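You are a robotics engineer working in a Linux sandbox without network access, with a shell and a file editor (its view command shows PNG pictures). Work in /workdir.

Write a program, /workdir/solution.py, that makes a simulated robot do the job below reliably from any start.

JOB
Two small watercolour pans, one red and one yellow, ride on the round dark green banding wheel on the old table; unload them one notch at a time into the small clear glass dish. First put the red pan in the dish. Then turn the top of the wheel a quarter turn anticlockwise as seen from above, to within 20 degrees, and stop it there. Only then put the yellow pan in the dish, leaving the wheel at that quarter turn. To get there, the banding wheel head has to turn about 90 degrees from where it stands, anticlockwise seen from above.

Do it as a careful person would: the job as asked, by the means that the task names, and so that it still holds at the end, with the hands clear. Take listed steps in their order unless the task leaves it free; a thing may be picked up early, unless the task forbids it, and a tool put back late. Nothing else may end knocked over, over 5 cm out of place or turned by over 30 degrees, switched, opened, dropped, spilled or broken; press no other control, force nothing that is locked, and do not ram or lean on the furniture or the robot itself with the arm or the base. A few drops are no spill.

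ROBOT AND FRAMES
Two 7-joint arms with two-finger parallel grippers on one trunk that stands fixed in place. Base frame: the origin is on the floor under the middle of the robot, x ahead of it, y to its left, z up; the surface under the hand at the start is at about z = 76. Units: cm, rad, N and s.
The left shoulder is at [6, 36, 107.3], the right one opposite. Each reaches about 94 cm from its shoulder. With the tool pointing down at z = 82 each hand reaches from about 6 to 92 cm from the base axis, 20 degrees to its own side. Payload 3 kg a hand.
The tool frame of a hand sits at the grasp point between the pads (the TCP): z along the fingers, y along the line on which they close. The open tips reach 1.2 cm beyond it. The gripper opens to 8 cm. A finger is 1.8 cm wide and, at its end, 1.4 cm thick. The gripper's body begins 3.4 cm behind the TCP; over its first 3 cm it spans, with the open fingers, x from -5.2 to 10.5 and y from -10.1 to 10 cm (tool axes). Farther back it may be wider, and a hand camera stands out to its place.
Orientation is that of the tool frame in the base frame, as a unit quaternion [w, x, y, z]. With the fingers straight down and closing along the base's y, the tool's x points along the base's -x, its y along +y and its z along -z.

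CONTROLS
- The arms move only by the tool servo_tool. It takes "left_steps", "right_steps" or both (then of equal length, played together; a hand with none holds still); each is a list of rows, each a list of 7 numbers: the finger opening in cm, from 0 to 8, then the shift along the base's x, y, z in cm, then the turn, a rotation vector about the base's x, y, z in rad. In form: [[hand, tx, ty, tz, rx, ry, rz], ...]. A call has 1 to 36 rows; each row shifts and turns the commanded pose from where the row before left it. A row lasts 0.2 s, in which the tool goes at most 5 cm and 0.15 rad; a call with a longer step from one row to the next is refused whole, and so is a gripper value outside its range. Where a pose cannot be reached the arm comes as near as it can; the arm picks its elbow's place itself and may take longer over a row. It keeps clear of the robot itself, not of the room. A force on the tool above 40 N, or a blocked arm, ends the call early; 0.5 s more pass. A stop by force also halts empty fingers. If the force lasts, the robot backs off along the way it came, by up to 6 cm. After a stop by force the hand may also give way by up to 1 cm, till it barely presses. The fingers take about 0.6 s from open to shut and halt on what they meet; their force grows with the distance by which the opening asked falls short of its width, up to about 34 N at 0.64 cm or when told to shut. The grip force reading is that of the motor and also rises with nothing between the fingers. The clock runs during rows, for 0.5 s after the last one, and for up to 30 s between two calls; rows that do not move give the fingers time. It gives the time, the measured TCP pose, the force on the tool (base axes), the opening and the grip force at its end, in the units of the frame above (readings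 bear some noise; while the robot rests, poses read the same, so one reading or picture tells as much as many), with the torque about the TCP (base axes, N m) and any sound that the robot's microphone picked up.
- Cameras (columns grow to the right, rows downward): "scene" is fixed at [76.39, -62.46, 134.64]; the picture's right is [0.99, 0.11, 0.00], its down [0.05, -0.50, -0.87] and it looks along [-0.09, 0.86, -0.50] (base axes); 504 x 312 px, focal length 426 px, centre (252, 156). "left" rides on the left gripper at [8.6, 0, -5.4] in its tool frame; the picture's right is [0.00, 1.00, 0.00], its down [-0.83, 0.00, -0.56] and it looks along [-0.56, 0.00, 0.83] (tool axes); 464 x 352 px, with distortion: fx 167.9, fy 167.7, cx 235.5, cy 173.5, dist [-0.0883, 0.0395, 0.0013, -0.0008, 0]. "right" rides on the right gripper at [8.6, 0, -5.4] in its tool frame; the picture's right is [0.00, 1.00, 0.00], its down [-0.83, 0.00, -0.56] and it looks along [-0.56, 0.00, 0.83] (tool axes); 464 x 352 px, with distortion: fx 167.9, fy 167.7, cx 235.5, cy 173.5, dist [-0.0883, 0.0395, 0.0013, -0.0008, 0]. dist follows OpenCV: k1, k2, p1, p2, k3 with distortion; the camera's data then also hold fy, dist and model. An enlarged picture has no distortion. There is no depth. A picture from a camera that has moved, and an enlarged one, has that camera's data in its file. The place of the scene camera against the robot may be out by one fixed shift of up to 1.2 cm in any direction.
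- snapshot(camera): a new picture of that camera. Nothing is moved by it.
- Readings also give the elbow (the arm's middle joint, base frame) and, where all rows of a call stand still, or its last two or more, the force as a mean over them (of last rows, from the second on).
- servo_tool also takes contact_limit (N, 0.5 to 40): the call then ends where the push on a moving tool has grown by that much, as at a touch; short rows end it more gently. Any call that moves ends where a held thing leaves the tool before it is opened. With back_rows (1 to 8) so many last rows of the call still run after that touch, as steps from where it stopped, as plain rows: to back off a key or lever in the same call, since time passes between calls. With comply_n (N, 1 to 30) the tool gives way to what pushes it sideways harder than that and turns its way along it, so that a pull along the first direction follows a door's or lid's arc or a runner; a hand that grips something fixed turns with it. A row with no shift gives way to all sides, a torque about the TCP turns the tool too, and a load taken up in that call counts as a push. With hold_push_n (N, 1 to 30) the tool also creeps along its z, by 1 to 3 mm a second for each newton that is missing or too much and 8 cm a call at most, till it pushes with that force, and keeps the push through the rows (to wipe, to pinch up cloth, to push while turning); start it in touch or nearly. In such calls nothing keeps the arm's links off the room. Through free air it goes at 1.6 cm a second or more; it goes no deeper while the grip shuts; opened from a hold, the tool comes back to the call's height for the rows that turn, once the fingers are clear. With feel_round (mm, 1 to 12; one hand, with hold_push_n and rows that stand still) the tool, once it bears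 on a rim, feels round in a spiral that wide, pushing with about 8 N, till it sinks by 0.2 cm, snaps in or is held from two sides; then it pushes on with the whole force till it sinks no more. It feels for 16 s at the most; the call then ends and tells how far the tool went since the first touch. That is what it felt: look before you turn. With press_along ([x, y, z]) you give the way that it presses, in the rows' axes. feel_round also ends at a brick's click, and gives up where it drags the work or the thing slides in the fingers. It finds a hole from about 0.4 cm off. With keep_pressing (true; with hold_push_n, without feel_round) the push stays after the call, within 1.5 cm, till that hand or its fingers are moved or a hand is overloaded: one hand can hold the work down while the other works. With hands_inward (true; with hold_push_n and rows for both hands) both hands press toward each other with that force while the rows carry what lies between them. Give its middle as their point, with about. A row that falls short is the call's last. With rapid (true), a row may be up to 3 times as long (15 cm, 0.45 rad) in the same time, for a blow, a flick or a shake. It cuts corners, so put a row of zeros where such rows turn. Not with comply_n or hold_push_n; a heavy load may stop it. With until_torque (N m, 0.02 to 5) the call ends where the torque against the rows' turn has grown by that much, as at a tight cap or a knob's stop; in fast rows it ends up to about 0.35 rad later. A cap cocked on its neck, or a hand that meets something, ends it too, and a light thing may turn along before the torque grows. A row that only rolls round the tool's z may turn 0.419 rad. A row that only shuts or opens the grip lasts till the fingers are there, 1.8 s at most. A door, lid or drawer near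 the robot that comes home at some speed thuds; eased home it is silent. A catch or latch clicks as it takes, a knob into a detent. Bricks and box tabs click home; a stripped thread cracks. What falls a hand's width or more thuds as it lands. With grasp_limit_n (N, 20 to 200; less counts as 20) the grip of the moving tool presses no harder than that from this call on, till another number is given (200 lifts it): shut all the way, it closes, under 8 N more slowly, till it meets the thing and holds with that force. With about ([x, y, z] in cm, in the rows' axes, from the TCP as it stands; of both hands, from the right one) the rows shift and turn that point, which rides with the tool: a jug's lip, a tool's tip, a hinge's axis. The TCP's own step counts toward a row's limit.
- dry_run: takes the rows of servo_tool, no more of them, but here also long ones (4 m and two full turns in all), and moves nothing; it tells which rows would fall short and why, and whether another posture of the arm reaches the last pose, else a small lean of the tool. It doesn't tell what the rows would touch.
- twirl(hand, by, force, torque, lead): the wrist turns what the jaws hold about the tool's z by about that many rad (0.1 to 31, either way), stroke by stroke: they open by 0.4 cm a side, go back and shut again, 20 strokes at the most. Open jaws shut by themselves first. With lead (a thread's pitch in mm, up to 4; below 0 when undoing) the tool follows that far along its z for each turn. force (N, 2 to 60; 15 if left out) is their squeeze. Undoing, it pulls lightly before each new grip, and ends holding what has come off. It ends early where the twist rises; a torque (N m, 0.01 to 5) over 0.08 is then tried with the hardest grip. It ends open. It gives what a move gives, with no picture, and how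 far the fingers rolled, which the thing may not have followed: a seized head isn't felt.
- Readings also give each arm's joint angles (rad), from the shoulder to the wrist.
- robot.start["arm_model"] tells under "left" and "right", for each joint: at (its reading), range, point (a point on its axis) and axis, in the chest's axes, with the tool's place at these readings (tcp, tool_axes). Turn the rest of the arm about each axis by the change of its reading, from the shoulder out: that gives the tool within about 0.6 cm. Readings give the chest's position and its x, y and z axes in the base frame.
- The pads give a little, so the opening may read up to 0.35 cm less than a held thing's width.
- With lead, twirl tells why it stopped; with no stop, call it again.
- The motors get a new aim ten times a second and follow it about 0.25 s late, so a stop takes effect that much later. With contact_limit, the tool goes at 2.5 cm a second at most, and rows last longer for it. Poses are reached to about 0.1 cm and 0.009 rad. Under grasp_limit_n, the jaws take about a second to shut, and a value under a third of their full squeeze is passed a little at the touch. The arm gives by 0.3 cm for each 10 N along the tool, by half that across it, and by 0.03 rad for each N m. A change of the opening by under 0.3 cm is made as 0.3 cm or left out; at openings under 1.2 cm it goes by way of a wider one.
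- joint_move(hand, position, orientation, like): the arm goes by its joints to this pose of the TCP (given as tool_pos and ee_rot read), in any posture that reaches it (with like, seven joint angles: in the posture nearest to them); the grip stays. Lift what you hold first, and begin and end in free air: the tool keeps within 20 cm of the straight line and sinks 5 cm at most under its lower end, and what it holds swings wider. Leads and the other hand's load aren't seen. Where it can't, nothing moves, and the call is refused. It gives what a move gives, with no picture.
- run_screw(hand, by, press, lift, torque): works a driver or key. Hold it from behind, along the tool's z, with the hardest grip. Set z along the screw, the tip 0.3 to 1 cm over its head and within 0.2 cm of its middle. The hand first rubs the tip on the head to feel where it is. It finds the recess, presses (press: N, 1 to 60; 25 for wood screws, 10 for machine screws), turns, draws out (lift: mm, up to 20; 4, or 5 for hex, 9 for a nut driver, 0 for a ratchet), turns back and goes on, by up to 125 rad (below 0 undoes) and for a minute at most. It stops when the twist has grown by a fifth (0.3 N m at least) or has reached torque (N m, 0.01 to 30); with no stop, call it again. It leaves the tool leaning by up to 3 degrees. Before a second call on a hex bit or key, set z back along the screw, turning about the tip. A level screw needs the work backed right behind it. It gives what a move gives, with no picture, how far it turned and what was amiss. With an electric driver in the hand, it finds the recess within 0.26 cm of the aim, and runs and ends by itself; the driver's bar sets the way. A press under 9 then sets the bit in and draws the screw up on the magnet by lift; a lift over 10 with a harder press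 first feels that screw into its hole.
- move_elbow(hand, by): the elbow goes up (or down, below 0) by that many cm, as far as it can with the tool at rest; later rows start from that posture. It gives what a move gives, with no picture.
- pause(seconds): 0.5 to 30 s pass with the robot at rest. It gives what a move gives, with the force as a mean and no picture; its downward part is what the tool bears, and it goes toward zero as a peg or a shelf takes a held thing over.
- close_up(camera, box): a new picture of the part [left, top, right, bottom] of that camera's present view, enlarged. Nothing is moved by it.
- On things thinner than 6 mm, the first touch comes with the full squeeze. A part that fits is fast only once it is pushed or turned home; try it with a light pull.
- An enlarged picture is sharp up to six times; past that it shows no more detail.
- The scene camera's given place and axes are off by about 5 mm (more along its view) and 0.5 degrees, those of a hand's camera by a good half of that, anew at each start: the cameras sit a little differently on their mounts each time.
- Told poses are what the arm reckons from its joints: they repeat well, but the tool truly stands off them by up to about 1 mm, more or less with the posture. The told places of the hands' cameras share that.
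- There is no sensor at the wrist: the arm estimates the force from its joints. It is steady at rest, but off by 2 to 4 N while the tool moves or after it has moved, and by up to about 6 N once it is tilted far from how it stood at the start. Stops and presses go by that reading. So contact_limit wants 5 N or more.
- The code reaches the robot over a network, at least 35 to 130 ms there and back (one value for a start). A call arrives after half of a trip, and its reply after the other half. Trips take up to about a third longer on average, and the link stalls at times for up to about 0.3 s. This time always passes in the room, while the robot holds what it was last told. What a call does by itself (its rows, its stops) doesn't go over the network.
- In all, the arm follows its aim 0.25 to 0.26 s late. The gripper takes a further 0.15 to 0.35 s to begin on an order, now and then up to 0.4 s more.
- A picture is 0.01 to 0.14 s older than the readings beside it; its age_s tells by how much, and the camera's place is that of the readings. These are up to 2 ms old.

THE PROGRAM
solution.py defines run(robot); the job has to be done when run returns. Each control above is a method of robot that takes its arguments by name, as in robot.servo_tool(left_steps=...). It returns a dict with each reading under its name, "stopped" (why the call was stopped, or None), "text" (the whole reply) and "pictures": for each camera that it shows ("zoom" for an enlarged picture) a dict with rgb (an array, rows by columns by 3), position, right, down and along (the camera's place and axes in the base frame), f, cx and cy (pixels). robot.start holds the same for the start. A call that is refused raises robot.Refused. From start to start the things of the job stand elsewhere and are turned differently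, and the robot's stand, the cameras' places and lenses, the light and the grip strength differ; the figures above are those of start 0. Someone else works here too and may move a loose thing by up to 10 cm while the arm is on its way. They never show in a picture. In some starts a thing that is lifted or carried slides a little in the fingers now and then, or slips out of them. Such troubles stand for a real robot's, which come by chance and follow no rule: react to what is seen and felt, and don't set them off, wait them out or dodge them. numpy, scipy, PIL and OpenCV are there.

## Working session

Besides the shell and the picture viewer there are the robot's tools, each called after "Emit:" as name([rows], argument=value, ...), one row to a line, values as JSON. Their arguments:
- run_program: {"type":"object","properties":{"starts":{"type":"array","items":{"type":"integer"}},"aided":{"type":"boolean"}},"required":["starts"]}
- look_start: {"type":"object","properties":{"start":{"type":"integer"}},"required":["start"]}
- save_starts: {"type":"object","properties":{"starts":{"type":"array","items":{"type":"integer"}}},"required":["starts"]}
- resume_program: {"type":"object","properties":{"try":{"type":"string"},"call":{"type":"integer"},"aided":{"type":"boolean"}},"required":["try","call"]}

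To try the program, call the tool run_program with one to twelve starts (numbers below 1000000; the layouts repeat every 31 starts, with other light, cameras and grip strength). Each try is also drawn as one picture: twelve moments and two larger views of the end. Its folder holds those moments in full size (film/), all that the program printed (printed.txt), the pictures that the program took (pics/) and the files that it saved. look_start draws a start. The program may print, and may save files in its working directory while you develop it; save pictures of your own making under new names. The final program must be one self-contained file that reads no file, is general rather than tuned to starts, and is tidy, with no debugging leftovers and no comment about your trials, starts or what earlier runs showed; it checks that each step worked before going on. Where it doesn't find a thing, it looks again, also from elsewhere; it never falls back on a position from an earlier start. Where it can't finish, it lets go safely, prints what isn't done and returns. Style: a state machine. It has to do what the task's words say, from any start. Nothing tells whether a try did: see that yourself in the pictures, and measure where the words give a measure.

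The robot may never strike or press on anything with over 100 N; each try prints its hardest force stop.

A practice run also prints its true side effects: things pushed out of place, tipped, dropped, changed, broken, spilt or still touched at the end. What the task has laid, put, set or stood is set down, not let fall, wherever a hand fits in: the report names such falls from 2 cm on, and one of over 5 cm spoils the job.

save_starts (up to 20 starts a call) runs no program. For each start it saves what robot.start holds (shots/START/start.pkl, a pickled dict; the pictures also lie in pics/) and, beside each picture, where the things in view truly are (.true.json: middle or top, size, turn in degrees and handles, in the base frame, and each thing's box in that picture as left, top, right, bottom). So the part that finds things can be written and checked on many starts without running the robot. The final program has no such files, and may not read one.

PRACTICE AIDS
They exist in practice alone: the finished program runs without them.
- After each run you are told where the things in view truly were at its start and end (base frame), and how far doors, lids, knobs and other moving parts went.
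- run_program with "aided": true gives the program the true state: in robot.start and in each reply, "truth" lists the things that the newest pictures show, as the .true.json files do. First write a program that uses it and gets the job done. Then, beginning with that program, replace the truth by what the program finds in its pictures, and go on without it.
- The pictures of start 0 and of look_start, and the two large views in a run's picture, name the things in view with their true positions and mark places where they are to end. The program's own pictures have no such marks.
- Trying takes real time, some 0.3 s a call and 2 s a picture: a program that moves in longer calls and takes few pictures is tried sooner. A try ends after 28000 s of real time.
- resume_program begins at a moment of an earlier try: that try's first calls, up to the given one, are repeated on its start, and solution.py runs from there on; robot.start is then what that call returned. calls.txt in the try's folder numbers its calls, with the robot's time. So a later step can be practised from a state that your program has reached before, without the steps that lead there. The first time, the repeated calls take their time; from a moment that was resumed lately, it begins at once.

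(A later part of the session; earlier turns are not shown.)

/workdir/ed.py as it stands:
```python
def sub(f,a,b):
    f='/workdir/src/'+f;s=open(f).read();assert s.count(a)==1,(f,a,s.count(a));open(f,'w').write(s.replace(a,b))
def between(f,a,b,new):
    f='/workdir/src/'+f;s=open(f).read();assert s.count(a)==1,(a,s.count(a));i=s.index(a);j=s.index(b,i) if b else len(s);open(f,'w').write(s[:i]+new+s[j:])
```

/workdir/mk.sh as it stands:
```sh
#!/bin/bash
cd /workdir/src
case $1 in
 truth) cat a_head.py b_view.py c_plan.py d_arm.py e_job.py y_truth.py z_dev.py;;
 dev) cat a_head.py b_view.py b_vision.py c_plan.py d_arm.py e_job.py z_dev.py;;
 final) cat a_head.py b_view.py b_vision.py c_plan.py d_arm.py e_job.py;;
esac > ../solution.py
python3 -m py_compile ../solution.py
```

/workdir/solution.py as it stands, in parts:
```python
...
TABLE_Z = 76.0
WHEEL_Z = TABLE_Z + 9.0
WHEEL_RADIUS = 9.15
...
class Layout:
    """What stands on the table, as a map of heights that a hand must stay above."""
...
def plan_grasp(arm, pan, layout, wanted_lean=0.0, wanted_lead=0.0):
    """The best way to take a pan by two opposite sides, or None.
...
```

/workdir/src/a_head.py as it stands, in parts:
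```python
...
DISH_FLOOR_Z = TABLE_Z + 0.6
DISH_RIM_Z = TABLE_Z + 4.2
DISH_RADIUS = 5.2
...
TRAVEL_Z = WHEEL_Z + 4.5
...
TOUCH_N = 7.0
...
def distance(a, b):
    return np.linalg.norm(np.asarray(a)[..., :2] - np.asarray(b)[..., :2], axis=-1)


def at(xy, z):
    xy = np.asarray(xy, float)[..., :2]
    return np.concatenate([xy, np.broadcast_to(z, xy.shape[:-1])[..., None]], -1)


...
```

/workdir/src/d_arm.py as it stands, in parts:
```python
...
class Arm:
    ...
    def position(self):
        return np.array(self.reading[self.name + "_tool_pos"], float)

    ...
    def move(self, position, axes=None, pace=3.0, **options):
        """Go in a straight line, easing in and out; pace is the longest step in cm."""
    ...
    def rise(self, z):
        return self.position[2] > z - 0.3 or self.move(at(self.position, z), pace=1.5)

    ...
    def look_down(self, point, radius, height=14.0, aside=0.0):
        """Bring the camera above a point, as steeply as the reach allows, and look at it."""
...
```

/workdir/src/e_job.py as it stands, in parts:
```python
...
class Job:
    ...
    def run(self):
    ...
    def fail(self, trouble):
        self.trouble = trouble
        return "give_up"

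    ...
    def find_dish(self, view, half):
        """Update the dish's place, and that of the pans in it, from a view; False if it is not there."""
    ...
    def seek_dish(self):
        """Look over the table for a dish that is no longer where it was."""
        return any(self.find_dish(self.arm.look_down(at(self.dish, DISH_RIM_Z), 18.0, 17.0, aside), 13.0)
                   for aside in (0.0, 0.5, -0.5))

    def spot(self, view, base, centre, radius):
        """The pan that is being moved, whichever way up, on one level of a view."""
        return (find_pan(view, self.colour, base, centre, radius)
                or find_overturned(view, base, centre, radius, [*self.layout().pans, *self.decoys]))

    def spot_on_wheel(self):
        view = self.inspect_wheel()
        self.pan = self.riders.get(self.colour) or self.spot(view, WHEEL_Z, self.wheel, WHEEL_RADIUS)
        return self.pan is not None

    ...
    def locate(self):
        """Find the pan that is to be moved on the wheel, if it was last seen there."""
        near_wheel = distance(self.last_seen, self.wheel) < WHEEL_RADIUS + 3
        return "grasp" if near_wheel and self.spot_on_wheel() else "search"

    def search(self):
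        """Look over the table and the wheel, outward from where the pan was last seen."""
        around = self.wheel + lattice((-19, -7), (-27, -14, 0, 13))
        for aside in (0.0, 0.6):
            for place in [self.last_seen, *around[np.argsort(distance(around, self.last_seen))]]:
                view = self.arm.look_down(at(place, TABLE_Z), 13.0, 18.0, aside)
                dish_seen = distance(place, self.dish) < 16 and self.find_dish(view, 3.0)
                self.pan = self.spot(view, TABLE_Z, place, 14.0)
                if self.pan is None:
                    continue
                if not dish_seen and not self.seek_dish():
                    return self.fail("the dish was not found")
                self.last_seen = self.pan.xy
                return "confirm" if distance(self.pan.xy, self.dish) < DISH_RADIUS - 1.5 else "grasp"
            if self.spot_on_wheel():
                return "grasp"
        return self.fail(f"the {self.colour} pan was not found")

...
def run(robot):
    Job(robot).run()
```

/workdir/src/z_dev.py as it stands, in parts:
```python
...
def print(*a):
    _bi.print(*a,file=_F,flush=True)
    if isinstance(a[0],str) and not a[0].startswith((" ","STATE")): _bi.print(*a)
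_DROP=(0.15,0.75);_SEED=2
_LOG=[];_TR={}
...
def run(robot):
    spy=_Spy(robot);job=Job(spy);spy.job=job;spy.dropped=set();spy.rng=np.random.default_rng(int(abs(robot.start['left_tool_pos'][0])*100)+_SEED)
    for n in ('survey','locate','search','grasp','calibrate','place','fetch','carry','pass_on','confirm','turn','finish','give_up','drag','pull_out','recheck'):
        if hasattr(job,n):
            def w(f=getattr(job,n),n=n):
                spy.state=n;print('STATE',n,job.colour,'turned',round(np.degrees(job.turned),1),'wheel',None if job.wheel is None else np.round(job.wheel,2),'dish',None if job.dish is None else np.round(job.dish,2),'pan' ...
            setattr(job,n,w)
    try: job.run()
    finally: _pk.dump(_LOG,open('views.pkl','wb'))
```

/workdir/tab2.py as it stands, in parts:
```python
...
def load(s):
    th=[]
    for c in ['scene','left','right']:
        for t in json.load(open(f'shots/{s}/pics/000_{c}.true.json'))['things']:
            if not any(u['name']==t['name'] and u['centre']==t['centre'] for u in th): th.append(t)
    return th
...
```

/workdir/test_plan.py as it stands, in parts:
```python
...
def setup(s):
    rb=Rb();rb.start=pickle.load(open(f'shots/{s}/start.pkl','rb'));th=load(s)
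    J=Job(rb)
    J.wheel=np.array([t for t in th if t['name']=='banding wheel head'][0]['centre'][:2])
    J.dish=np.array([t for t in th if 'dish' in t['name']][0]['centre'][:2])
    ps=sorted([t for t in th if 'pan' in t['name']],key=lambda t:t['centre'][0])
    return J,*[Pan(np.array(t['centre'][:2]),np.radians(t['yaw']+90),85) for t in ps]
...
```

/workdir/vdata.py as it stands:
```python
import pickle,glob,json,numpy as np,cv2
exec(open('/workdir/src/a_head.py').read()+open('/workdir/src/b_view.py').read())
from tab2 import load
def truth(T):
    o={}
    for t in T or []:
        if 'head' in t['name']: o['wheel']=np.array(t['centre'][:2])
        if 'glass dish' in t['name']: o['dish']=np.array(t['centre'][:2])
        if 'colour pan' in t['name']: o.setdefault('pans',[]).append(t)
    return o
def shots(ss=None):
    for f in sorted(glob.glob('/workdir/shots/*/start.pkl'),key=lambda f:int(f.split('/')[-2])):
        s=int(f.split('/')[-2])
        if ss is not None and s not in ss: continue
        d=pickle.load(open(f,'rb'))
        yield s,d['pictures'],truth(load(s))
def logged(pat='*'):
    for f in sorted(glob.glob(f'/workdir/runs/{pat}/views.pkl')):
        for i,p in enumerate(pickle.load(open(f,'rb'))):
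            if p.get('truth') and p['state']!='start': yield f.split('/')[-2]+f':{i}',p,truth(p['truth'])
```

```bash
cd /workdir && python3 - <<'E'
from ed import *
J='e_job.py'
between('d_arm.py','        if distance(position, self.position) > 1.5 and not','    def lower','''        above = at(position, max(position[2], TRAVEL_Z))
        if self.rise(TRAVEL_Z) and self.move(above, axes, pace) and position[2] < TRAVEL_Z:
            self.move(position, axes, pace, contact_limit=2 * TOUCH_N)

''')
between(J,'''        aside = (-0.6, 0.0, 0.6)[''','        self.delivered[self.colour] = pan\n','''        for aside in (0.0, 0.6, -0.6):
            view = self.arm.look_down(at(self.dish, DISH_RIM_Z - 1), DISH_RADIUS + 4, 12.0, aside)
            if not self.find_dish(view, 3.0):
                return "confirm" if self.seek_dish() else self.fail("the dish was not found")
            inside = (self.dish, DISH_RADIUS - 1)
            pan = self.spot(view, DISH_FLOOR_Z, *inside) or self.spot(view, DISH_FLOOR_Z + 0.8, *inside)
            if pan is not None:
                break
        else:
            self.decoys.append(self.pan)
            return "search"
''')
E
grep -n "travel(" src/*.py; ./mk.sh dev
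```

```text
src/d_arm.py:98:    def travel(self, position, axes, pace=3.0):
src/d_arm.py:144:        self.travel(position, axes)
src/e_job.py:184:        arm.travel(release.position + (0, 0, 3.0), release.axes, 2.0)
src/e_job.py:260:        arm.travel(grasp.hover, grasp.axes)
src/e_job.py:302:        arm.travel(at(release.position, TRAVEL_Z), release.axes, 2.0)
src/e_job.py:381:        arm.travel(press.position + (0, 0, 2.5), press.axes)
```

Emit:
run_program(starts=[20,13,16,22,8,30], aided=true)

```text
start 20: the program ran to its end; ended at 309 s after 135 calls; force stops 0; side effects: none; picture: runs/016_start20/film.png
truly, at the start (base frame, cm): watercolour pan middle [82.2, 8.0, 85.5], turned -90.0 degrees; small glass dish middle [71.0, -14.3, 78.1], turned 51.0 degrees; banding wheel head middle [87.0, 8.0, 84.3], turned to 0.0 degrees (shut 0.0, open 360.0); watercolour pan middle [92.5, 9.9, 85.5], turned 20.0 degrees; terracotta vase middle [84.8, 48.0, 95.3], turned -180.0 degrees; tall beaded vase middle [91.3, 34.0, 97.5], turned -180.0 degrees; slim vase middle [79.4, 56.5, 88.2], turned -180.0 degrees
truly, at the end (base frame, cm): watercolour pan middle [71.6, -13.8, 77.1], turned -138.0 degrees; small glass dish middle [70.9, -14.1, 78.1], turned 50.0 degrees; banding wheel head middle [87.0, 8.0, 84.3], turned to 87.8 degrees (shut 0.0, open 360.0); watercolour pan middle [69.7, -15.1, 77.7], turned 130.0 degrees
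truly, parts that move: banding wheel head turns from 0 (shut) to 360 (open) degrees: 0 at the start, -1 to 88.1 on the way, 87.8 at the end; far table drawer slides from 0 (shut) to 312 (open) mm: 0 at the start, 0 to 0 on the way, 0 at the end; near table drawer slides from 0 (shut) to 312 (open) mm: 0 at the start, 0 to 0 on the way, 0 at the end
The red pan slipped out of the fingers.
The yellow pan slipped out of the fingers.
Both pans are in the dish; the wheel is turned by 88 degrees.

start 13: the program ran to its end; ended at 197 s after 95 calls; force stops 0; side effects: none; picture: runs/016_start13/film.png
truly, at the start (base frame, cm): watercolour pan middle [80.3, 15.1, 85.5], turned -140.0 degrees; small glass dish middle [66.9, -4.9, 78.1], turned -28.0 degrees; banding wheel head middle [82.0, 13.0, 84.3], turned to 0.0 degrees (shut 0.0, open 360.0); watercolour pan middle [85.9, 17.0, 85.5], turned -27.0 degrees; tall beaded vase middle [86.3, 39.0, 97.5], turned 180.0 degrees; terracotta vase middle [79.8, 53.0, 95.3], turned 180.0 degrees; dried flower bunch middle [94.1, -25.1, 99.9], turned 180.0 degrees; slim vase middle [74.4, 61.5, 88.2], turned 180.0 degrees; banding wheel middle [82.0, 13.0, 79.1], turned 180.0 degrees
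truly, at the end (base frame, cm): watercolour pan middle [68.4, -4.4, 77.1], turned -141.0 degrees; small glass dish middle [66.8, -5.2, 78.1], turned -27.0 degrees; banding wheel head middle [82.0, 13.0, 84.3], turned to 89.3 degrees (shut 0.0, open 360.0); watercolour pan middle [66.2, -6.7, 77.1], turned 151.0 degrees; terracotta vase middle [79.8, 53.0, 95.3], turned 180.0 degrees
truly, parts that move: banding wheel head turns from 0 (shut) to 360 (open) degrees: 0 at the start, -0.2 to 89.6 on the way, 89.3 at the end
The red pan slipped out of the fingers.
The yellow pan slipped out of the fingers.
Both pans are in the dish; the wheel is turned by 88 degrees.

start 16: the program ran to its end; ended at 219 s after 112 calls; force stops 0; side effects: none; picture: runs/016_start16/film.png
truly, at the start (base frame, cm): watercolour pan middle [82.6, 6.1, 85.5], turned 81.0 degrees; small glass dish middle [66.8, -15.0, 78.1], turned -42.0 degrees; banding wheel head middle [87.0, 8.0, 84.3], turned to 0.0 degrees (shut 0.0, open 360.0); watercolour pan middle [90.9, 8.4, 85.5], turned 123.0 degrees; dried flower bunch middle [99.1, -30.1, 99.9], turned 180.0 degrees
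truly, at the end (base frame, cm): watercolour pan middle [68.0, -14.4, 77.1], turned 19.0 degrees; small glass dish middle [66.5, -15.0, 78.1], turned -42.0 degrees; banding wheel head middle [87.0, 8.0, 84.3], turned to 89.9 degrees (shut 0.0, open 360.0); watercolour pan middle [64.2, -15.7, 78.2], turned -159.0 degrees
truly, parts that move: banding wheel head turns from 0 (shut) to 360 (open) degrees: 0 at the start, -0.3 to 90.9 on the way, 89.9 at the end; far table drawer slides from 0 (shut) to 312 (open) mm: 0 at the start, 0 to 0 on the way, 0 at the end; near table drawer slides from 0 (shut) to 312 (open) mm: 0 at the start, 0 to 0 on the way, 0 at the end
The red pan slipped out of the fingers.
The yellow pan slipped out of the fingers.
Both pans are in the dish; the wheel is turned by 90 degrees.

start 22: the program ran to its end; ended at 230 s after 112 calls; force stops 0; side effects: none; picture: runs/016_start22/film.png
truly, at the start (base frame, cm): watercolour pan middle [76.5, 13.4, 85.5], turned -172.0 degrees; small glass dish middle [67.9, -10.1, 78.1], turned -19.0 degrees; banding wheel head middle [82.0, 18.0, 84.3], turned to 0.0 degrees (shut 0.0, open 360.0); watercolour pan middle [86.3, 15.2, 85.5], turned 55.0 degrees; dried flower bunch middle [94.1, -20.1, 99.9], turned 180.0 degrees; grey urn middle [93.1, -20.0, 89.7], turned 180.0 degrees; wide saucer middle [94.5, -20.0, 77.4], turned 180.0 degrees; far table drawer middle [74.5, -2.5, 67.7], slid to 0.0 (shut 0.0, open 31.2); tall beaded vase middle [86.3, 44.0, 97.5], turned 180.0 degrees
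truly, at the end (base frame, cm): watercolour pan middle [69.3, -10.4, 77.1], turned 94.0 degrees; small glass dish middle [67.7, -10.3, 78.1], turned -18.0 degrees; banding wheel head middle [82.0, 18.0, 84.3], turned to 89.7 degrees (shut 0.0, open 360.0); watercolour pan middle [66.0, -10.4, 77.1], turned 95.0 degrees; paper strip middle [31.0, -64.8, 80.0], its own corners [[43.9, -60.3, 80.1], [17.9, -60.8, 80.1], [18.0, -69.3, 80.1], [44.0, -68.8, 80.0]], 100% lying open
truly, parts that move: banding wheel head turns from 0 (shut) to 360 (open) degrees: 0 at the start, -1.3 to 90.9 on the way, 89.7 at the end; far table drawer slides from 0 (shut) to 312 (open) mm: 0 at the start, 0 to 0 on the way, 0 at the end; near table drawer slides from 0 (shut) to 312 (open) mm: 0 at the start, 0 to 0 on the way, 0 at the end
The red pan slipped out of the fingers.
The red pan slipped out of the fingers.
The yellow pan slipped out of the fingers.
Both pans are in the dish; the wheel is turned by 90 degrees.

start 8: the program ran to its end; ended at 49 s after 29 calls; force stops 0; side effects: none; picture: runs/016_start8/film.png
truly, at the start (base frame, cm): watercolour pan middle [77.2, 13.0, 85.5], turned -90.0 degrees; small glass dish middle [60.5, -11.0, 78.1], turned 115.0 degrees; banding wheel head middle [82.0, 13.0, 84.3], turned to 0.0 degrees (shut 0.0, open 360.0); watercolour pan middle [84.7, 9.4, 85.5], turned 106.0 degrees; dried flower bunch middle [94.1, -25.1, 99.9], turned 180.0 degrees; tall beaded vase middle [86.3, 39.0, 97.5], turned 180.0 degrees; grey urn middle [93.1, -25.0, 89.7], turned 180.0 degrees; terracotta vase middle [79.8, 53.0, 95.3], turned 180.0 degrees; banding wheel middle [82.0, 13.0, 79.1], turned 180.0 degrees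; wide saucer middle [94.5, -25.0, 77.4], turned 180.0 degrees
truly, at the end (base frame, cm): watercolour pan middle [74.8, 9.0, 85.5], turned -96.0 degrees; small glass dish middle [60.5, -11.0, 78.1], turned 115.0 degrees; banding wheel head middle [82.0, 13.0, 84.3], turned to 0.0 degrees (shut 0.0, open 360.0); watercolour pan middle [84.7, 9.4, 85.5], turned 106.0 degrees; terracotta vase middle [79.8, 53.0, 95.3], turned 180.0 degrees
truly, parts that move: banding wheel head turns from 0 (shut) to 360 (open) degrees: 0 at the start, 0 to 0 on the way, 0 at the end; far table drawer slides from 0 (shut) to 312 (open) mm: 0 at the start, 0 to 0 on the way, 0 at the end
The red pan slipped out of the fingers.
Stopped because the red pan is out of reach. Not done: put the red pan in the dish; turn the wheel a quarter turn; put the yellow pan in the dish.

start 30: the program ran to its end; ended at 166 s after 86 calls; force stops 0; side effects: none; picture: runs/016_start30/film.png
truly, at the start (base frame, cm): watercolour pan middle [78.3, 13.1, 85.5], turned -53.0 degrees; small glass dish middle [71.6, 1.2, 78.1], turned -41.0 degrees; banding wheel head middle [82.0, 18.0, 84.3], turned to 0.0 degrees (shut 0.0, open 360.0); watercolour pan middle [85.9, 17.0, 85.5], turned 176.0 degrees; dried flower bunch middle [94.1, -20.1, 99.9], turned 180.0 degrees; grey urn middle [93.1, -20.0, 89.7], turned 180.0 degrees; tall beaded vase middle [86.3, 44.0, 97.5], turned 180.0 degrees; terracotta vase middle [79.8, 58.0, 95.3], turned 180.0 degrees; slim vase middle [74.4, 66.5, 88.2], turned 180.0 degrees; banding wheel middle [82.0, 18.0, 79.1], turned 180.0 degrees; wide saucer middle [94.5, -20.0, 77.4], turned 180.0 degrees
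truly, at the end (base frame, cm): watercolour pan middle [73.3, 1.2, 77.1], turned 1.0 degrees; small glass dish middle [71.6, 1.1, 78.1], turned -41.0 degrees; banding wheel head middle [82.0, 18.0, 84.3], turned to 88.3 degrees (shut 0.0, open 360.0); watercolour pan middle [69.9, 1.2, 77.1], turned -88.0 degrees; paper strip middle [31.0, -64.8, 80.0], its own corners [[43.9, -60.3, 80.1], [17.9, -60.8, 80.1], [18.0, -69.3, 80.1], [44.0, -68.8, 80.0]], 100% lying open
truly, parts that move: banding wheel head turns from 0 (shut) to 360 (open) degrees: 0 at the start, -0.8 to 89.1 on the way, 88.3 at the end
The red pan slipped out of the fingers.
The yellow pan slipped out of the fingers.
Both pans are in the dish; the wheel is turned by 89 degrees.
```

```bash
cd /workdir && python3 summ.py 016 | cut -c1-230 | grep -v '    !' | sed 's/stopped in row.*/STOP/'; for s in 8 22; do echo == $s; sed -n '/STATE carry/,$p' runs/016_start$s/log.txt | head -$((s==8?12:44)) | cut -c1-200 | sed "s/('head'[^)]*), //; s/wheel \[[^]]*\]//"; done
```

```text
016_start8 grasp carry locat searc grasp fetch give_
    pan moved 11 search [77.2, 13.0, 85.5] -90.0 [74.8, 9.0, 85.5] -96.0
016_start13 grasp carry locat searc GCPC turn turn grasp carry locat searc GCPC finis
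016_start16 grasp carry locat searc GCPC turn turn grasp carry locat searc grasp locat searc grasp locat searc GCPC finis
016_start20 grasp carry locat searc GCPC turn turn grasp carry pass_ locat searc grasp carry locat searc grasp locat searc GCPC finis
016_start22 grasp carry locat searc grasp locat searc GCPC turn turn grasp carry locat searc GCPC finis
      mv r 65.3 [74.09, 4.92, 80.84] w 0.0 F [2.1, 0.1, 1.1] STOP
016_start30 grasp carry locat GCPC turn turn grasp carry locat GCPC finis
    pan moved 11 locate [78.3, 13.1, 85.5] -53.0 [77.2, 11.4, 85.5] -44.0
    pan moved 20 locate [83.1, 21.8, 85.5] -96.0 [77.8, 13.4, 85.5] -92.0
== 8
STATE carry red turned 0.0  dish [ 60.29 -11.25] pan (array([77.08, 12.96]), 0, 85.0, [3.2, 2.2, 1.0])
  mv l 39.7 [71.7, 5.16, 90.02] w 0.0 F [-1.8, -2.7, 2.1] injected drop 
The red pan slipped out of the fingers.
STATE locate red turned 0.0  dish [ 60.29 -11.25] pan (array([77.08, 12.96]), 0, 85.0, [3.2, 2.2, 1.0])
STATE search red turned 0.0  dish [ 60.29 -11.25] pan (array([77.08, 12.96]), 0, 85.0, [3.2, 2.2, 1.0])
  mv l 41.5 [66.13, 7.73, 94.04] w 7.02 F [1.7, -0.9, -1.2]  
  PIC 11 [('pan', [74.8, 9.0, 85.5], -96.0, 0), ('dish', [60.5, -11.0, 78.1], 115.0, 0), ('pan', [84.7, 9.4, 85.5], 106.0, 0)]
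  mv l 44.6 [56.04, -7.55, 97.18] w 7.02 F [0.9, 1.0, 1.2]  
  PIC 12 [('pan', [74.8, 9.0, 85.5], -96.0, 0), ('dish', [60.5, -11.0, 78.1], 115.0, 0), ('pan', [84.7, 9.4, 85.5], 106.0, 0)]
STATE grasp red turned 0.0  dish [ 60.42 -10.91] pan (array([82.77,  7.92]), 89, 76.0, [3.2, 2.2, 1.0])
STATE fetch red turned 0.0  dish [ 60.42 -10.91] pan (array([82.77,  7.92]), 89, 76.0, [3.2, 2.2, 1.0])
STATE give_up red turned 0.0  dish [ 60.42 -10.91] pan (array([82.77,  7.92]), 89, 76.0, [3.2, 2.2, 1.0])
== 22
STATE carry red turned 0.0  dish [ 67.85 -10.58] pan (array([76.48, 13.29]), 98, 85.0, [3.2, 2.2, 1.0])
  mv l 42.0 [72.85, 2.78, 89.94] w 0.0 F [-1.5, 1.1, -1.4] injected drop 
The red pan slipped out of the fingers.
STATE locate red turned 0.0  dish [ 67.85 -10.58] pan (array([76.48, 13.29]), 98, 85.0, [3.2, 2.2, 1.0])
STATE search red turned 0.0  dish [ 67.85 -10.58] pan (array([76.48, 13.29]), 98, 85.0, [3.2, 2.2, 1.0])
  mv l 43.7 [67.36, 5.49, 93.97] w 6.99 F [-0.7, -0.5, -1.1]  
  PIC 11 [('pan', [74.4, 6.3, 76.5], 162.0, 0), ('dish', [67.9, -10.1, 78.1], -19.0, 0), ('pan', [86.3, 15.1, 85.5], 54.0, 0)]
STATE grasp red turned 0.0  dish [ 68.15 -10.17] pan (array([74.46,  6.35]), 73, 76.0, [3.2, 2.2, 1.0])
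  mv l 48.4 [42.04, 36.02, 108.07] w 6.99 F [0.7, -1.8, -2.2]  
  mv r 53.3 [73.99, 4.79, 89.62] w 3.99 F [1.8, 0.9, 1.1]  
  mv r 57.2 [73.96, 4.69, 81.27] w 3.99 F [2.1, -0.2, 2.2]  
  PIC 12 [('pan', [74.4, 6.3, 76.5], 162.0, 0), ('dish', [67.9, -10.1, 78.1], -19.0, 0), ('pan', [86.3, 15.1, 85.5], 54.0, 0)]
  mv r 59.9 [74.24, 5.65, 78.02] w 3.99 F [2.0, 0.4, -0.9]  
  mv r 61.6 [74.26, 5.75, 77.55] w 3.99 F [2.4, 0.3, -0.6]  
  mv r 62.4 [74.29, 5.81, 77.47] w 3.99 F [2.4, 0.9, 0.0]  
  mv r 63.5 [74.29, 5.8, 77.48] w 2.1 F [2.3, 1.1, 0.0]  
  mv r 65.3 [74.09, 4.92, 80.84] w 0.0 F [2.1, 0.1, 1.1] stopped in row 8 (right hand): the held thing left the tool; the commanded pose is now the measured one 
  mv r 66.0 [73.98, 4.72, 81.29] w 0.0 F [3.3, 0.0, 0.4]  
  mv r 68.4 [73.97, 4.72, 89.5] w 0.0 F [2.4, -0.5, -1.3]  
The red pan slipped out of the fingers.
STATE locate red turned 0.0  dish [ 68.15 -10.17] pan (array([74.46,  6.35]), 73, 76.0, [3.2, 2.2, 1.0])
STATE search red turned 0.0  dish [ 68.15 -10.17] pan (array([74.46,  6.35]), 73, 76.0, [3.2, 2.2, 1.0])
  mv r 70.9 [68.75, 1.56, 93.94] w 7.01 F [3.3, 1.2, 1.0]  
  PIC 13 [('pan', [74.3, 5.9, 76.5], 163.0, 0), ('dish', [67.9, -10.1, 78.1], -19.0, 0), ('pan', [86.3, 15.1, 85.5], 54.0, 0)]
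  mv r 73.5 [62.92, -12.38, 97.26] w 7.01 F [3.5, 2.0, -0.6]  
  PIC 14 [('pan', [74.3, 5.9, 76.5], 163.0, 0), ('dish', [67.9, -10.1, 78.1], -19.0, 0), ('pan', [86.3, 15.1, 85.5], 54.0, 0)]
STATE grasp red turned 0.0  dish [ 67.72 -10.58] pan (array([74.32,  5.43]), 72, 76.0, [3.2, 2.2, 1.0])
  mv r 78.0 [74.07, 4.74, 89.58] w 4.01 F [1.3, 1.2, -0.4]  
  mv r 82.6 [74.06, 4.56, 81.36] w 4.01 F [1.9, 0.7, 0.7]  
  PIC 15 [('pan', [74.3, 5.9, 76.5], 163.0, 0), ('dish', [67.9, -10.1, 78.1], -19.0, 0), ('pan', [86.3, 15.1, 85.5], 54.0, 0)]
  mv r 85.5 [74.05, 4.77, 77.79] w 4.01 F [1.3, -0.3, 0.9]  
  mv r 86.4 [74.18, 4.83, 77.29] w 4.01 F [2.2, 0.6, 1.5]  
  mv r 87.5 [74.18, 4.85, 77.3] w 2.12 F [2.1, 0.5, 1.7]  
  mv r 89.9 [74.01, 4.62, 81.45] w 2.12 F [1.5, 1.1, 0.4]  
  mv r 92.2 [73.99, 4.56, 89.45] w 2.12 F [2.7, 1.5, -1.7]  
STATE carry red turned 0.0  dish [ 67.72 -10.58] pan (array([74.32,  5.43]), 72, 76.0, [3.2, 2.2, 1.0])
  mv r 96.0 [68.84, -10.49, 89.38] w 2.12 F [2.0, 0.9, 1.6]  
  PIC 16 [('pan', [69.8, -10.4, 88.5], 93.0, 2), ('dish', [67.9, -10.1, 78.1], -19.0, 0), ('pan', [86.3, 15.1, 85.5], 54.0, 0)]
STATE place red turned 0.0  dish [ 67.6  -10.58] pan (array([74.32,  5.43]), 72, 76.0, [3.2, 2.2, 1.0])
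  mv r 97.2 [68.78, -10.63, 89.53] w 2.12 F [0.9, 0.2, 1.7]  
  mv r 99.7 [68.79, -10.66, 83.23] w 2.12 F [3.6, 1.4, -1.2]  
  PIC 17 [('pan', [69.7, -10.5, 82.3], 92.0, 2), ('dish', [67.9, -10.1, 78.1], -19.0, 0), ('pan', [86.3, 15.1, 85.5], 54.0, 0)]
  mv r 102.8 [68.76, -10.56, 78.76] w 2.12 F [0.6, 1.6, -0.6]  
  mv r 103.7 [68.75, -10.58, 78.42] w 2.12 F [1.9, 2.2, 0.8]  
```

```bash
cd /workdir && for s in 16 20; do echo == $s; sed -n '/STATE carry yellow/,$p' runs/016_start$s/log.txt | grep -v "^  mv.*w [0-9.]* F.*\]  $\|STATE locate" | cut -c1-200 | sed "s/('head'[^)]*), //; s/wheel \[[^]]*\]//; s/turned [0-9.]*//; s/PIC \([0-9]*\) \[('pan'[^)]*), /PIC \1 /"; done
```

```text
== 16
STATE carry yellow   dish [ 66.94 -14.92] pan (array([86.76, 11.97]), 122, 85.0, [3.2, 2.2, 1.0])
  mv l 136.8 [73.54, -4.99, 89.81] w 0.0 F [-0.5, 1.3, -1.5] injected drop 
The yellow pan slipped out of the fingers.
STATE search yellow   dish [ 66.94 -14.92] pan (array([86.76, 11.97]), 122, 85.0, [3.2, 2.2, 1.0])
  PIC 21 ('dish', [66.8, -15.0, 78.1], -42.0, 0), ('pan', [73.4, -2.8, 77.6], -106.0, 90)]
STATE grasp yellow   dish [ 67.26 -14.99] pan (array([74.06, -2.97]), 161, 76.0, [3.2, 2.2, 1.0])
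  PIC 22 ('dish', [66.8, -15.0, 78.1], -42.0, 0), ('pan', [73.4, -2.8, 77.6], -106.0, 90)]
STATE search yellow   dish [ 67.26 -14.99] pan (array([74.06, -2.97]), 161, 76.0, [3.2, 2.2, 1.0])
  PIC 23 ('dish', [66.8, -15.0, 78.1], -42.0, 0), ('pan', [73.4, -2.8, 77.6], -106.0, 90)]
  PIC 24 ('dish', [66.8, -15.0, 78.1], -42.0, 0), ('pan', [73.4, -2.8, 77.6], -106.0, 90)]
STATE grasp yellow   dish [ 66.91 -14.86] pan (array([73.36, -2.45]), 41, 76.0, [3.2, 1.0, 2.2])
  PIC 25 ('dish', [66.8, -15.0, 78.1], -42.0, 0), ('pan', [73.4, -2.8, 77.6], -106.0, 90)]
STATE search yellow   dish [ 66.91 -14.86] pan (array([73.36, -2.45]), 41, 76.0, [3.2, 1.0, 2.2])
  PIC 26 ('dish', [66.8, -15.0, 78.1], -42.0, 0), ('pan', [73.4, -2.8, 77.6], -106.0, 90)]
  PIC 27 ('dish', [66.8, -15.0, 78.1], -42.0, 0), ('pan', [73.4, -2.8, 77.6], -106.0, 90)]
STATE grasp yellow   dish [ 66.91 -14.83] pan (array([73.35, -2.4 ]), 40, 76.0, [3.2, 1.0, 2.2])
  PIC 28 ('dish', [66.8, -15.0, 78.1], -42.0, 0), ('pan', [73.4, -2.8, 77.6], -106.0, 90)]
STATE carry yellow   dish [ 66.91 -14.83] pan (array([73.35, -2.4 ]), 40, 76.0, [3.2, 1.0, 2.2])
  PIC 29 ('dish', [66.8, -15.0, 78.1], -42.0, 0), ('pan', [64.2, -15.7, 89.9], -158.0, 90)]
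STATE place yellow   dish [ 66.84 -14.98] pan (array([73.35, -2.4 ]), 40, 76.0, [3.2, 1.0, 2.2])
  PIC 30 ('dish', [66.8, -15.0, 78.1], -42.0, 0), ('pan', [64.2, -15.6, 83.5], -158.0, 90)]
STATE confirm yellow   dish [ 66.84 -14.98] pan (array([73.35, -2.4 ]), 40, 76.0, [3.2, 1.0, 2.2])
  PIC 31 ('dish', [66.5, -15.0, 78.1], -42.0, 0), ('pan', [64.2, -15.7, 78.2], -159.0, 90)]
STATE finish yellow   dish [ 66.66 -14.98] pan (array([73.35, -2.4 ]), 40, 76.0, [3.2, 1.0, 2.2])
Both pans are in the dish; the wheel is by 90 degrees.
== 20
STATE carry yellow   dish [ 70.68 -13.98] pan (array([85.24, 13.66]), 18, 85.0, [3.2, 2.2, 1.0])
STATE pass_on yellow   dish [ 70.68 -13.98] pan (array([85.24, 13.66]), 18, 85.0, [3.2, 2.2, 1.0])
STATE search yellow   dish [ 70.68 -13.98] pan (array([85.24, 13.66]), 18, 85.0, [3.2, 2.2, 1.0])
  PIC 20 ('dish', [70.9, -14.1, 78.1], 50.0, 0), ('pan', [69.0, 0.1, 76.5], 61.0, 0)]
  PIC 21 ('dish', [70.9, -14.1, 78.1], 50.0, 0), ('pan', [69.0, 0.1, 76.5], 61.0, 0)]
STATE grasp yellow   dish [ 70.86 -14.01] pan (array([68.9 ,  0.17]), 151, 76.0, [3.2, 2.2, 1.0])
  PIC 22 ('dish', [70.9, -14.1, 78.1], 50.0, 0), ('pan', [69.0, 0.1, 76.5], 61.0, 0)]
STATE carry yellow   dish [ 70.86 -14.01] pan (array([68.9 ,  0.17]), 151, 76.0, [3.2, 2.2, 1.0])
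  mv r 194.6 [69.7, -11.47, 89.5] w 0.0 F [0.1, -0.1, -0.4] injected drop 
The yellow pan slipped out of the fingers.
STATE search yellow   dish [ 70.86 -14.01] pan (array([68.9 ,  0.17]), 151, 76.0, [3.2, 2.2, 1.0])
  PIC 23 ('dish', [70.9, -14.1, 78.1], 50.0, 0), ('pan', [78.3, 4.0, 76.5], -93.0, 180)]
  PIC 24 ('dish', [70.9, -14.1, 78.1], 50.0, 0), ('pan', [78.3, 4.0, 76.5], -93.0, 180)]
  PIC 25 ('dish', [70.9, -14.1, 78.1], 50.0, 0), ('pan', [78.3, 4.0, 76.5], -93.0, 180)]
  PIC 26 ('dish', [70.9, -14.1, 78.1], 50.0, 0), ('pan', [78.3, 4.0, 76.5], -93.0, 180)]
STATE grasp yellow   dish [ 70.64 -14.02] pan (array([78.03,  4.19]), 176, 76.0, [3.2, 2.2, 1.0])
  PIC 27 ('dish', [70.9, -14.1, 78.1], 50.0, 0), ('pan', [78.3, 4.0, 76.5], -93.0, 180)]
  PIC 28 ('dish', [70.9, -14.1, 78.1], 50.0, 0), ('pan', [78.3, 4.0, 76.5], -93.0, 180)]
STATE search yellow   dish [ 70.64 -14.02] pan None
  PIC 29 ('dish', [70.9, -14.1, 78.1], 50.0, 0), ('pan', [78.3, 4.0, 76.5], -93.0, 180)]
  PIC 30 ('dish', [70.9, -14.1, 78.1], 50.0, 0), ('pan', [78.3, 4.0, 76.5], -93.0, 180)]
STATE grasp yellow   dish [ 70.83 -13.99] pan (array([78.3 ,  4.14]), -3, 76.0, [3.2, 2.2, 1.0])
  PIC 31 ('dish', [70.9, -14.1, 78.1], 50.0, 0), ('pan', [78.3, 4.0, 76.5], -93.0, 180)]
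STATE carry yellow   dish [ 70.83 -13.99] pan (array([78.3 ,  4.14]), -3, 76.0, [3.2, 2.2, 1.0])
  PIC 32 ('dish', [70.9, -14.1, 78.1], 50.0, 0), ('pan', [69.7, -15.0, 87.9], 129.0, 159)]
STATE place yellow   dish [ 70.66 -14.04] pan (array([78.3 ,  4.14]), -3, 76.0, [3.2, 2.2, 1.0])
  PIC 33 ('dish', [70.9, -14.1, 78.1], 50.0, 0), ('pan', [69.6, -15.1, 81.6], 129.0, 158)]
STATE confirm yellow   dish [ 70.66 -14.04] pan (array([78.3 ,  4.14]), -3, 76.0, [3.2, 2.2, 1.0])
  PIC 34 ('dish', [70.9, -14.1, 78.1], 50.0, 0), ('pan', [69.7, -15.1, 77.7], 130.0, 158)]
  PIC 35 ('dish', [70.9, -14.1, 78.1], 50.0, 0), ('pan', [69.7, -15.1, 77.7], 130.0, 158)]
  PIC 36 ('dish', [70.9, -14.1, 78.1], 50.0, 0), ('pan', [69.7, -15.1, 77.7], 130.0, 158)]
STATE finish yellow   dish [ 70.76 -13.96] pan (array([78.3 ,  4.14]), -3, 76.0, [3.2, 2.2, 1.0])
Both pans are in the dish; the wheel is by 88 degrees.
```

```bash
cd /workdir && python3 - <<'E'
from ed import *
J='e_job.py'
sub(J,'''    def spot_on_wheel(self):''','''    def behind_wheel(self, view, xy):
        """Whether the wheel's head stands between a camera and a place on the table."""
        eye = view.position
        return distance(eye + (at(xy, 0) - eye) * (eye[2] - WHEEL_Z) / (eye[2] - TABLE_Z), self.wheel) < WHEEL_RADIUS

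    def spot_on_wheel(self):''')
sub(J,'''                if self.pan is None:
                    continue''','''                if self.pan is None or self.behind_wheel(view, self.pan.xy):
                    continue''')
sub(J,'< WHEEL_RADIUS + 3\n        return "grasp" if near_wheel','< WHEEL_RADIUS + 6\n        return "grasp" if near_wheel')
Z='z_dev.py'
sub(Z,'_DROP=(0.15,0.75);_SEED=2','_DROP=None;_SEED=2;_HOOK=True')
sub(Z,'''    try: job.run()''','''    if _HOOK: _hooks(job)
    try: job.run()''')
open('src/z_dev.py','a').write('''
def _hooks(job):
    import glob
    me=[int(f.split('/')[-2]) for f in glob.glob('/workdir/shots/*/start.pkl') if _pk.load(open(f,'rb'))['left_tool_pos']==job.robot.start['left_tool_pos']]
    key=tuple(np.round(job.robot.start['left_tool_pos'],2))
    mode=_MODES.get(key);print('  HOOK',mode)
    def wrap_(n,fn):
        f=getattr(job,n);setattr(job,n,lambda:fn(f))
    if mode in('fetch_red','fetch_yellow'):
        def g(f):
            if job.colour==mode[6:] and job.visits['grasp',job.colour]==1: return 'fetch'
            return f()
        wrap_('grasp',g)
        def h(f):
            real=[a.length for a in(job.left,job.right)]
            while plan_grasp(job.left,job.pan,Layout(job.wheel)): job.left.length-=0.5
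            job.left.length-=1.5
            r=f();job.left.length=real[0];print('  AIM',np.degrees(job.aim));return r
        wrap_('fetch',h)
    if mode=='survey':
        def g(f):
            r=f();print('  FOUND',r,job.wheel,job.dish);return r if job.visits['survey','red']>4 else 'survey'
        wrap_('survey',g)
    if mode=='dish':
        def g(f):
            if job.visits['carry',job.colour]==1:
                d=np.array([-4.,-8.] if job.colour=='red' else [-8.,4.]);job.dish=job.dish+d
                job.delivered={c:replace(p,xy=p.xy+d) for c,p in job.delivered.items()}
            return f()
        wrap_('carry',g)
    if mode=='give_up':
        wrap_('place',lambda f:job.fail('test'))
''')
import pickle,numpy as np
M={tuple(float(v) for v in np.round(pickle.load(open(f'shots/{s}/start.pkl','rb'))['left_tool_pos'],2)):m for s,m in((7,'fetch_red'),(10,'fetch_yellow'),(17,'survey'),(23,'dish'),(26,'give_up'))}
s=open('src/z_dev.py').read()
s=s.replace("    import glob\n","").replace("""    me=[int(f.split('/')[-2]) for f in glob.glob('/workdir/shots/*/start.pkl') if _pk.load(open(f,'rb'))['left_tool_pos']==job.robot.start['left_tool_pos']]\n""","")
open('src/z_dev.py','w').write(s+f'_MODES={M}\n')
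E
./mk.sh dev; tail -1 solution.py
```

```text
_MODES={(48.76, 28.95, 103.83): 'fetch_red', (52.29, 31.29, 107.67): 'fetch_yellow', (46.64, 26.26, 108.48): 'survey', (56.12, 34.3, 108.38): 'dish', (58.05, 38.99, 104.09): 'give_up'}
```

Emit:
run_program(starts=[7,10,17,23,26], aided=true)

```text
start 7: the program ran to its end; ended at 156 s after 84 calls; force stops 0; side effects: none; picture: runs/017_start7/film.png
truly, at the start (base frame, cm): watercolour pan middle [79.8, 8.1, 85.5], turned -32.0 degrees; small glass dish middle [64.6, -12.0, 78.1], turned 148.0 degrees; banding wheel head middle [82.0, 13.0, 84.3], turned to 0.0 degrees (shut 0.0, open 360.0); watercolour pan middle [81.7, 16.7, 85.5], turned -111.0 degrees; dried flower bunch middle [94.1, -25.1, 99.9], turned 180.0 degrees; tall beaded vase middle [86.3, 39.0, 97.5], turned 180.0 degrees; terracotta vase middle [79.8, 53.0, 95.3], turned 180.0 degrees; grey urn middle [93.1, -25.0, 89.7], turned 180.0 degrees; slim vase middle [74.4, 61.5, 88.2], turned 180.0 degrees
truly, at the end (base frame, cm): watercolour pan middle [66.1, -12.2, 77.1], turned 2.0 degrees; small glass dish middle [64.6, -12.0, 78.1], turned 149.0 degrees; banding wheel head middle [82.0, 13.0, 84.3], turned to 90.9 degrees (shut 0.0, open 360.0); watercolour pan middle [63.0, -12.1, 77.1], turned 0.0 degrees; terracotta vase middle [79.8, 53.0, 95.3], turned 180.0 degrees
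truly, parts that move: banding wheel head turns from 0 (shut) to 360 (open) degrees: 0 at the start, -24.1 to 90.9 on the way, 90.9 at the end; far table drawer slides from 0 (shut) to 312 (open) mm: 0 at the start, 0 to 0 on the way, 0 at the end; near table drawer slides from 0 (shut) to 312 (open) mm: 0 at the start, 0 to 0 on the way, 0 at the end
Both pans are in the dish; the wheel is turned by 91 degrees.

start 10: the program ran to its end; ended at 202 s after 104 calls; force stops 0; side effects: none; picture: runs/017_start10/film.png
truly, at the start (base frame, cm): watercolour pan middle [79.4, 8.9, 85.5], turned 12.0 degrees; small glass dish middle [70.2, -15.5, 78.1], turned -134.0 degrees; banding wheel head middle [82.0, 13.0, 84.3], turned to 0.0 degrees (shut 0.0, open 360.0); watercolour pan middle [85.5, 8.1, 85.5], turned -1.0 degrees; dried flower bunch middle [94.1, -25.1, 99.9], turned 180.0 degrees; tall beaded vase middle [86.3, 39.0, 97.5], turned -180.0 degrees; terracotta vase middle [79.8, 53.0, 95.3], turned -180.0 degrees; grey urn middle [93.1, -25.0, 89.7], turned -180.0 degrees; slim vase middle [74.4, 61.5, 88.2], turned -180.0 degrees; wide saucer middle [94.6, -25.0, 77.4], turned -180.0 degrees
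truly, at the end (base frame, cm): watercolour pan middle [71.4, -16.5, 77.1], turned -39.0 degrees; small glass dish middle [70.2, -15.5, 78.1], turned -134.0 degrees; banding wheel head middle [82.0, 13.0, 84.3], turned to 90.4 degrees (shut 0.0, open 360.0); watercolour pan middle [69.2, -14.7, 77.1], turned 142.0 degrees; terracotta vase middle [79.8, 53.0, 95.3], turned -180.0 degrees
truly, parts that move: banding wheel head turns from 0 (shut) to 360 (open) degrees: 0 at the start, -0.4 to 113.3 on the way, 90.4 at the end
Both pans are in the dish; the wheel is turned by 90 degrees.

start 17: the program ran to its end; ended at 178 s after 97 calls; force stops 0; side effects: none; picture: runs/017_start17/film.png
truly, at the start (base frame, cm): watercolour pan middle [84.4, 13.8, 85.5], turned 152.0 degrees; small glass dish middle [70.8, -9.8, 78.1], turned -113.0 degrees; banding wheel head middle [87.0, 13.0, 84.3], turned to 0.0 degrees (shut 0.0, open 360.0); watercolour pan middle [92.1, 12.2, 85.5], turned 63.0 degrees; dried flower bunch middle [99.1, -25.1, 99.9], turned 180.0 degrees
truly, at the end (base frame, cm): watercolour pan middle [71.7, -10.7, 77.1], turned 139.0 degrees; small glass dish middle [70.7, -9.7, 78.1], turned -110.0 degrees; banding wheel head middle [87.0, 13.0, 84.3], turned to 88.1 degrees (shut 0.0, open 360.0); watercolour pan middle [69.3, -8.5, 77.1], turned 138.0 degrees; paper strip middle [36.0, -69.8, 80.0], its own corners [[48.9, -65.3, 80.1], [22.9, -65.8, 80.1], [23.0, -74.3, 80.1], [49.0, -73.8, 80.0]], 100% lying open
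truly, parts that move: banding wheel head turns from 0 (shut) to 360 (open) degrees: 0 at the start, -0.3 to 88.6 on the way, 88.1 at the end; far table drawer slides from 0 (shut) to 312 (open) mm: 0 at the start, 0 to 0 on the way, 0 at the end; near table drawer slides from 0 (shut) to 312 (open) mm: 0 at the start, 0 to 0 on the way, 0 at the end
Both pans are in the dish; the wheel is turned by 89 degrees.

start 23: the program ran to its end; ended at 136 s after 76 calls; force stops 0; side effects: none; picture: runs/017_start23/film.png
truly, at the start (base frame, cm): watercolour pan middle [77.4, 14.3, 85.5], turned 45.0 degrees; small glass dish middle [71.0, -8.8, 78.1], turned -126.0 degrees; banding wheel head middle [82.0, 18.0, 84.3], turned to 0.0 degrees (shut 0.0, open 360.0); watercolour pan middle [83.7, 19.8, 85.5], turned -165.0 degrees; dried flower bunch middle [94.1, -20.1, 99.9], turned 180.0 degrees; grey urn middle [93.1, -20.0, 89.7], turned -180.0 degrees; tall beaded vase middle [86.3, 44.0, 97.5], turned -180.0 degrees; terracotta vase middle [79.8, 58.0, 95.3], turned -180.0 degrees; wide saucer middle [94.6, -20.0, 77.4], turned -180.0 degrees; slim vase middle [74.4, 66.5, 88.2], turned -180.0 degrees; banding wheel middle [82.0, 18.0, 79.1], turned 180.0 degrees
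truly, at the end (base frame, cm): watercolour pan middle [72.2, -9.7, 77.1], turned 43.0 degrees; small glass dish middle [71.0, -8.8, 78.1], turned -126.0 degrees; banding wheel head middle [82.0, 18.0, 84.3], turned to 88.4 degrees (shut 0.0, open 360.0); watercolour pan middle [69.9, -7.4, 77.1], turned -134.0 degrees; paper strip middle [31.0, -64.8, 80.0], its own corners [[43.9, -60.3, 80.1], [17.9, -60.8, 80.1], [18.1, -69.3, 80.1], [44.1, -68.8, 80.0]], 100% lying open
truly, parts that move: banding wheel head turns from 0 (shut) to 360 (open) degrees: 0 at the start, -0.7 to 89.6 on the way, 88.4 at the end
Both pans are in the dish; the wheel is turned by 89 degrees.

start 26: the program ran to its end; ended at 73 s after 37 calls; force stops 0; side effects: none; picture: runs/017_start26/film.png
truly, at the start (base frame, cm): watercolour pan middle [75.3, 11.5, 85.5], turned -43.0 degrees; small glass dish middle [67.5, -7.2, 78.1], turned -46.0 degrees; banding wheel head middle [82.0, 13.0, 84.3], turned to 0.0 degrees (shut 0.0, open 360.0); watercolour pan middle [85.2, 14.3, 85.5], turned 44.0 degrees; terracotta vase middle [79.8, 53.0, 95.3], turned 180.0 degrees; dried flower bunch middle [94.1, -25.1, 99.9], turned 180.0 degrees; tall beaded vase middle [86.3, 39.0, 97.5], turned 180.0 degrees; slim vase middle [74.4, 61.5, 88.2], turned 180.0 degrees; grey urn middle [93.1, -25.0, 89.7], turned 180.0 degrees; banding wheel middle [82.0, 13.0, 79.1], turned 180.0 degrees
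truly, at the end (base frame, cm): watercolour pan middle [62.0, 3.9, 76.5], turned -26.0 degrees; small glass dish middle [67.5, -7.2, 78.1], turned -46.0 degrees; banding wheel head middle [82.0, 13.0, 84.3], turned to -0.0 degrees (shut 0.0, open 360.0); watercolour pan middle [85.2, 14.3, 85.5], turned 44.0 degrees; terracotta vase middle [79.8, 53.0, 95.3], turned 180.0 degrees
truly, parts that move: banding wheel head turns from 0 (shut) to 360 (open) degrees: 0 at the start, 0 to 0 on the way, -0 at the end
Stopped because test. Not done: put the red pan in the dish; turn the wheel a quarter turn; put the yellow pan in the dish.
```

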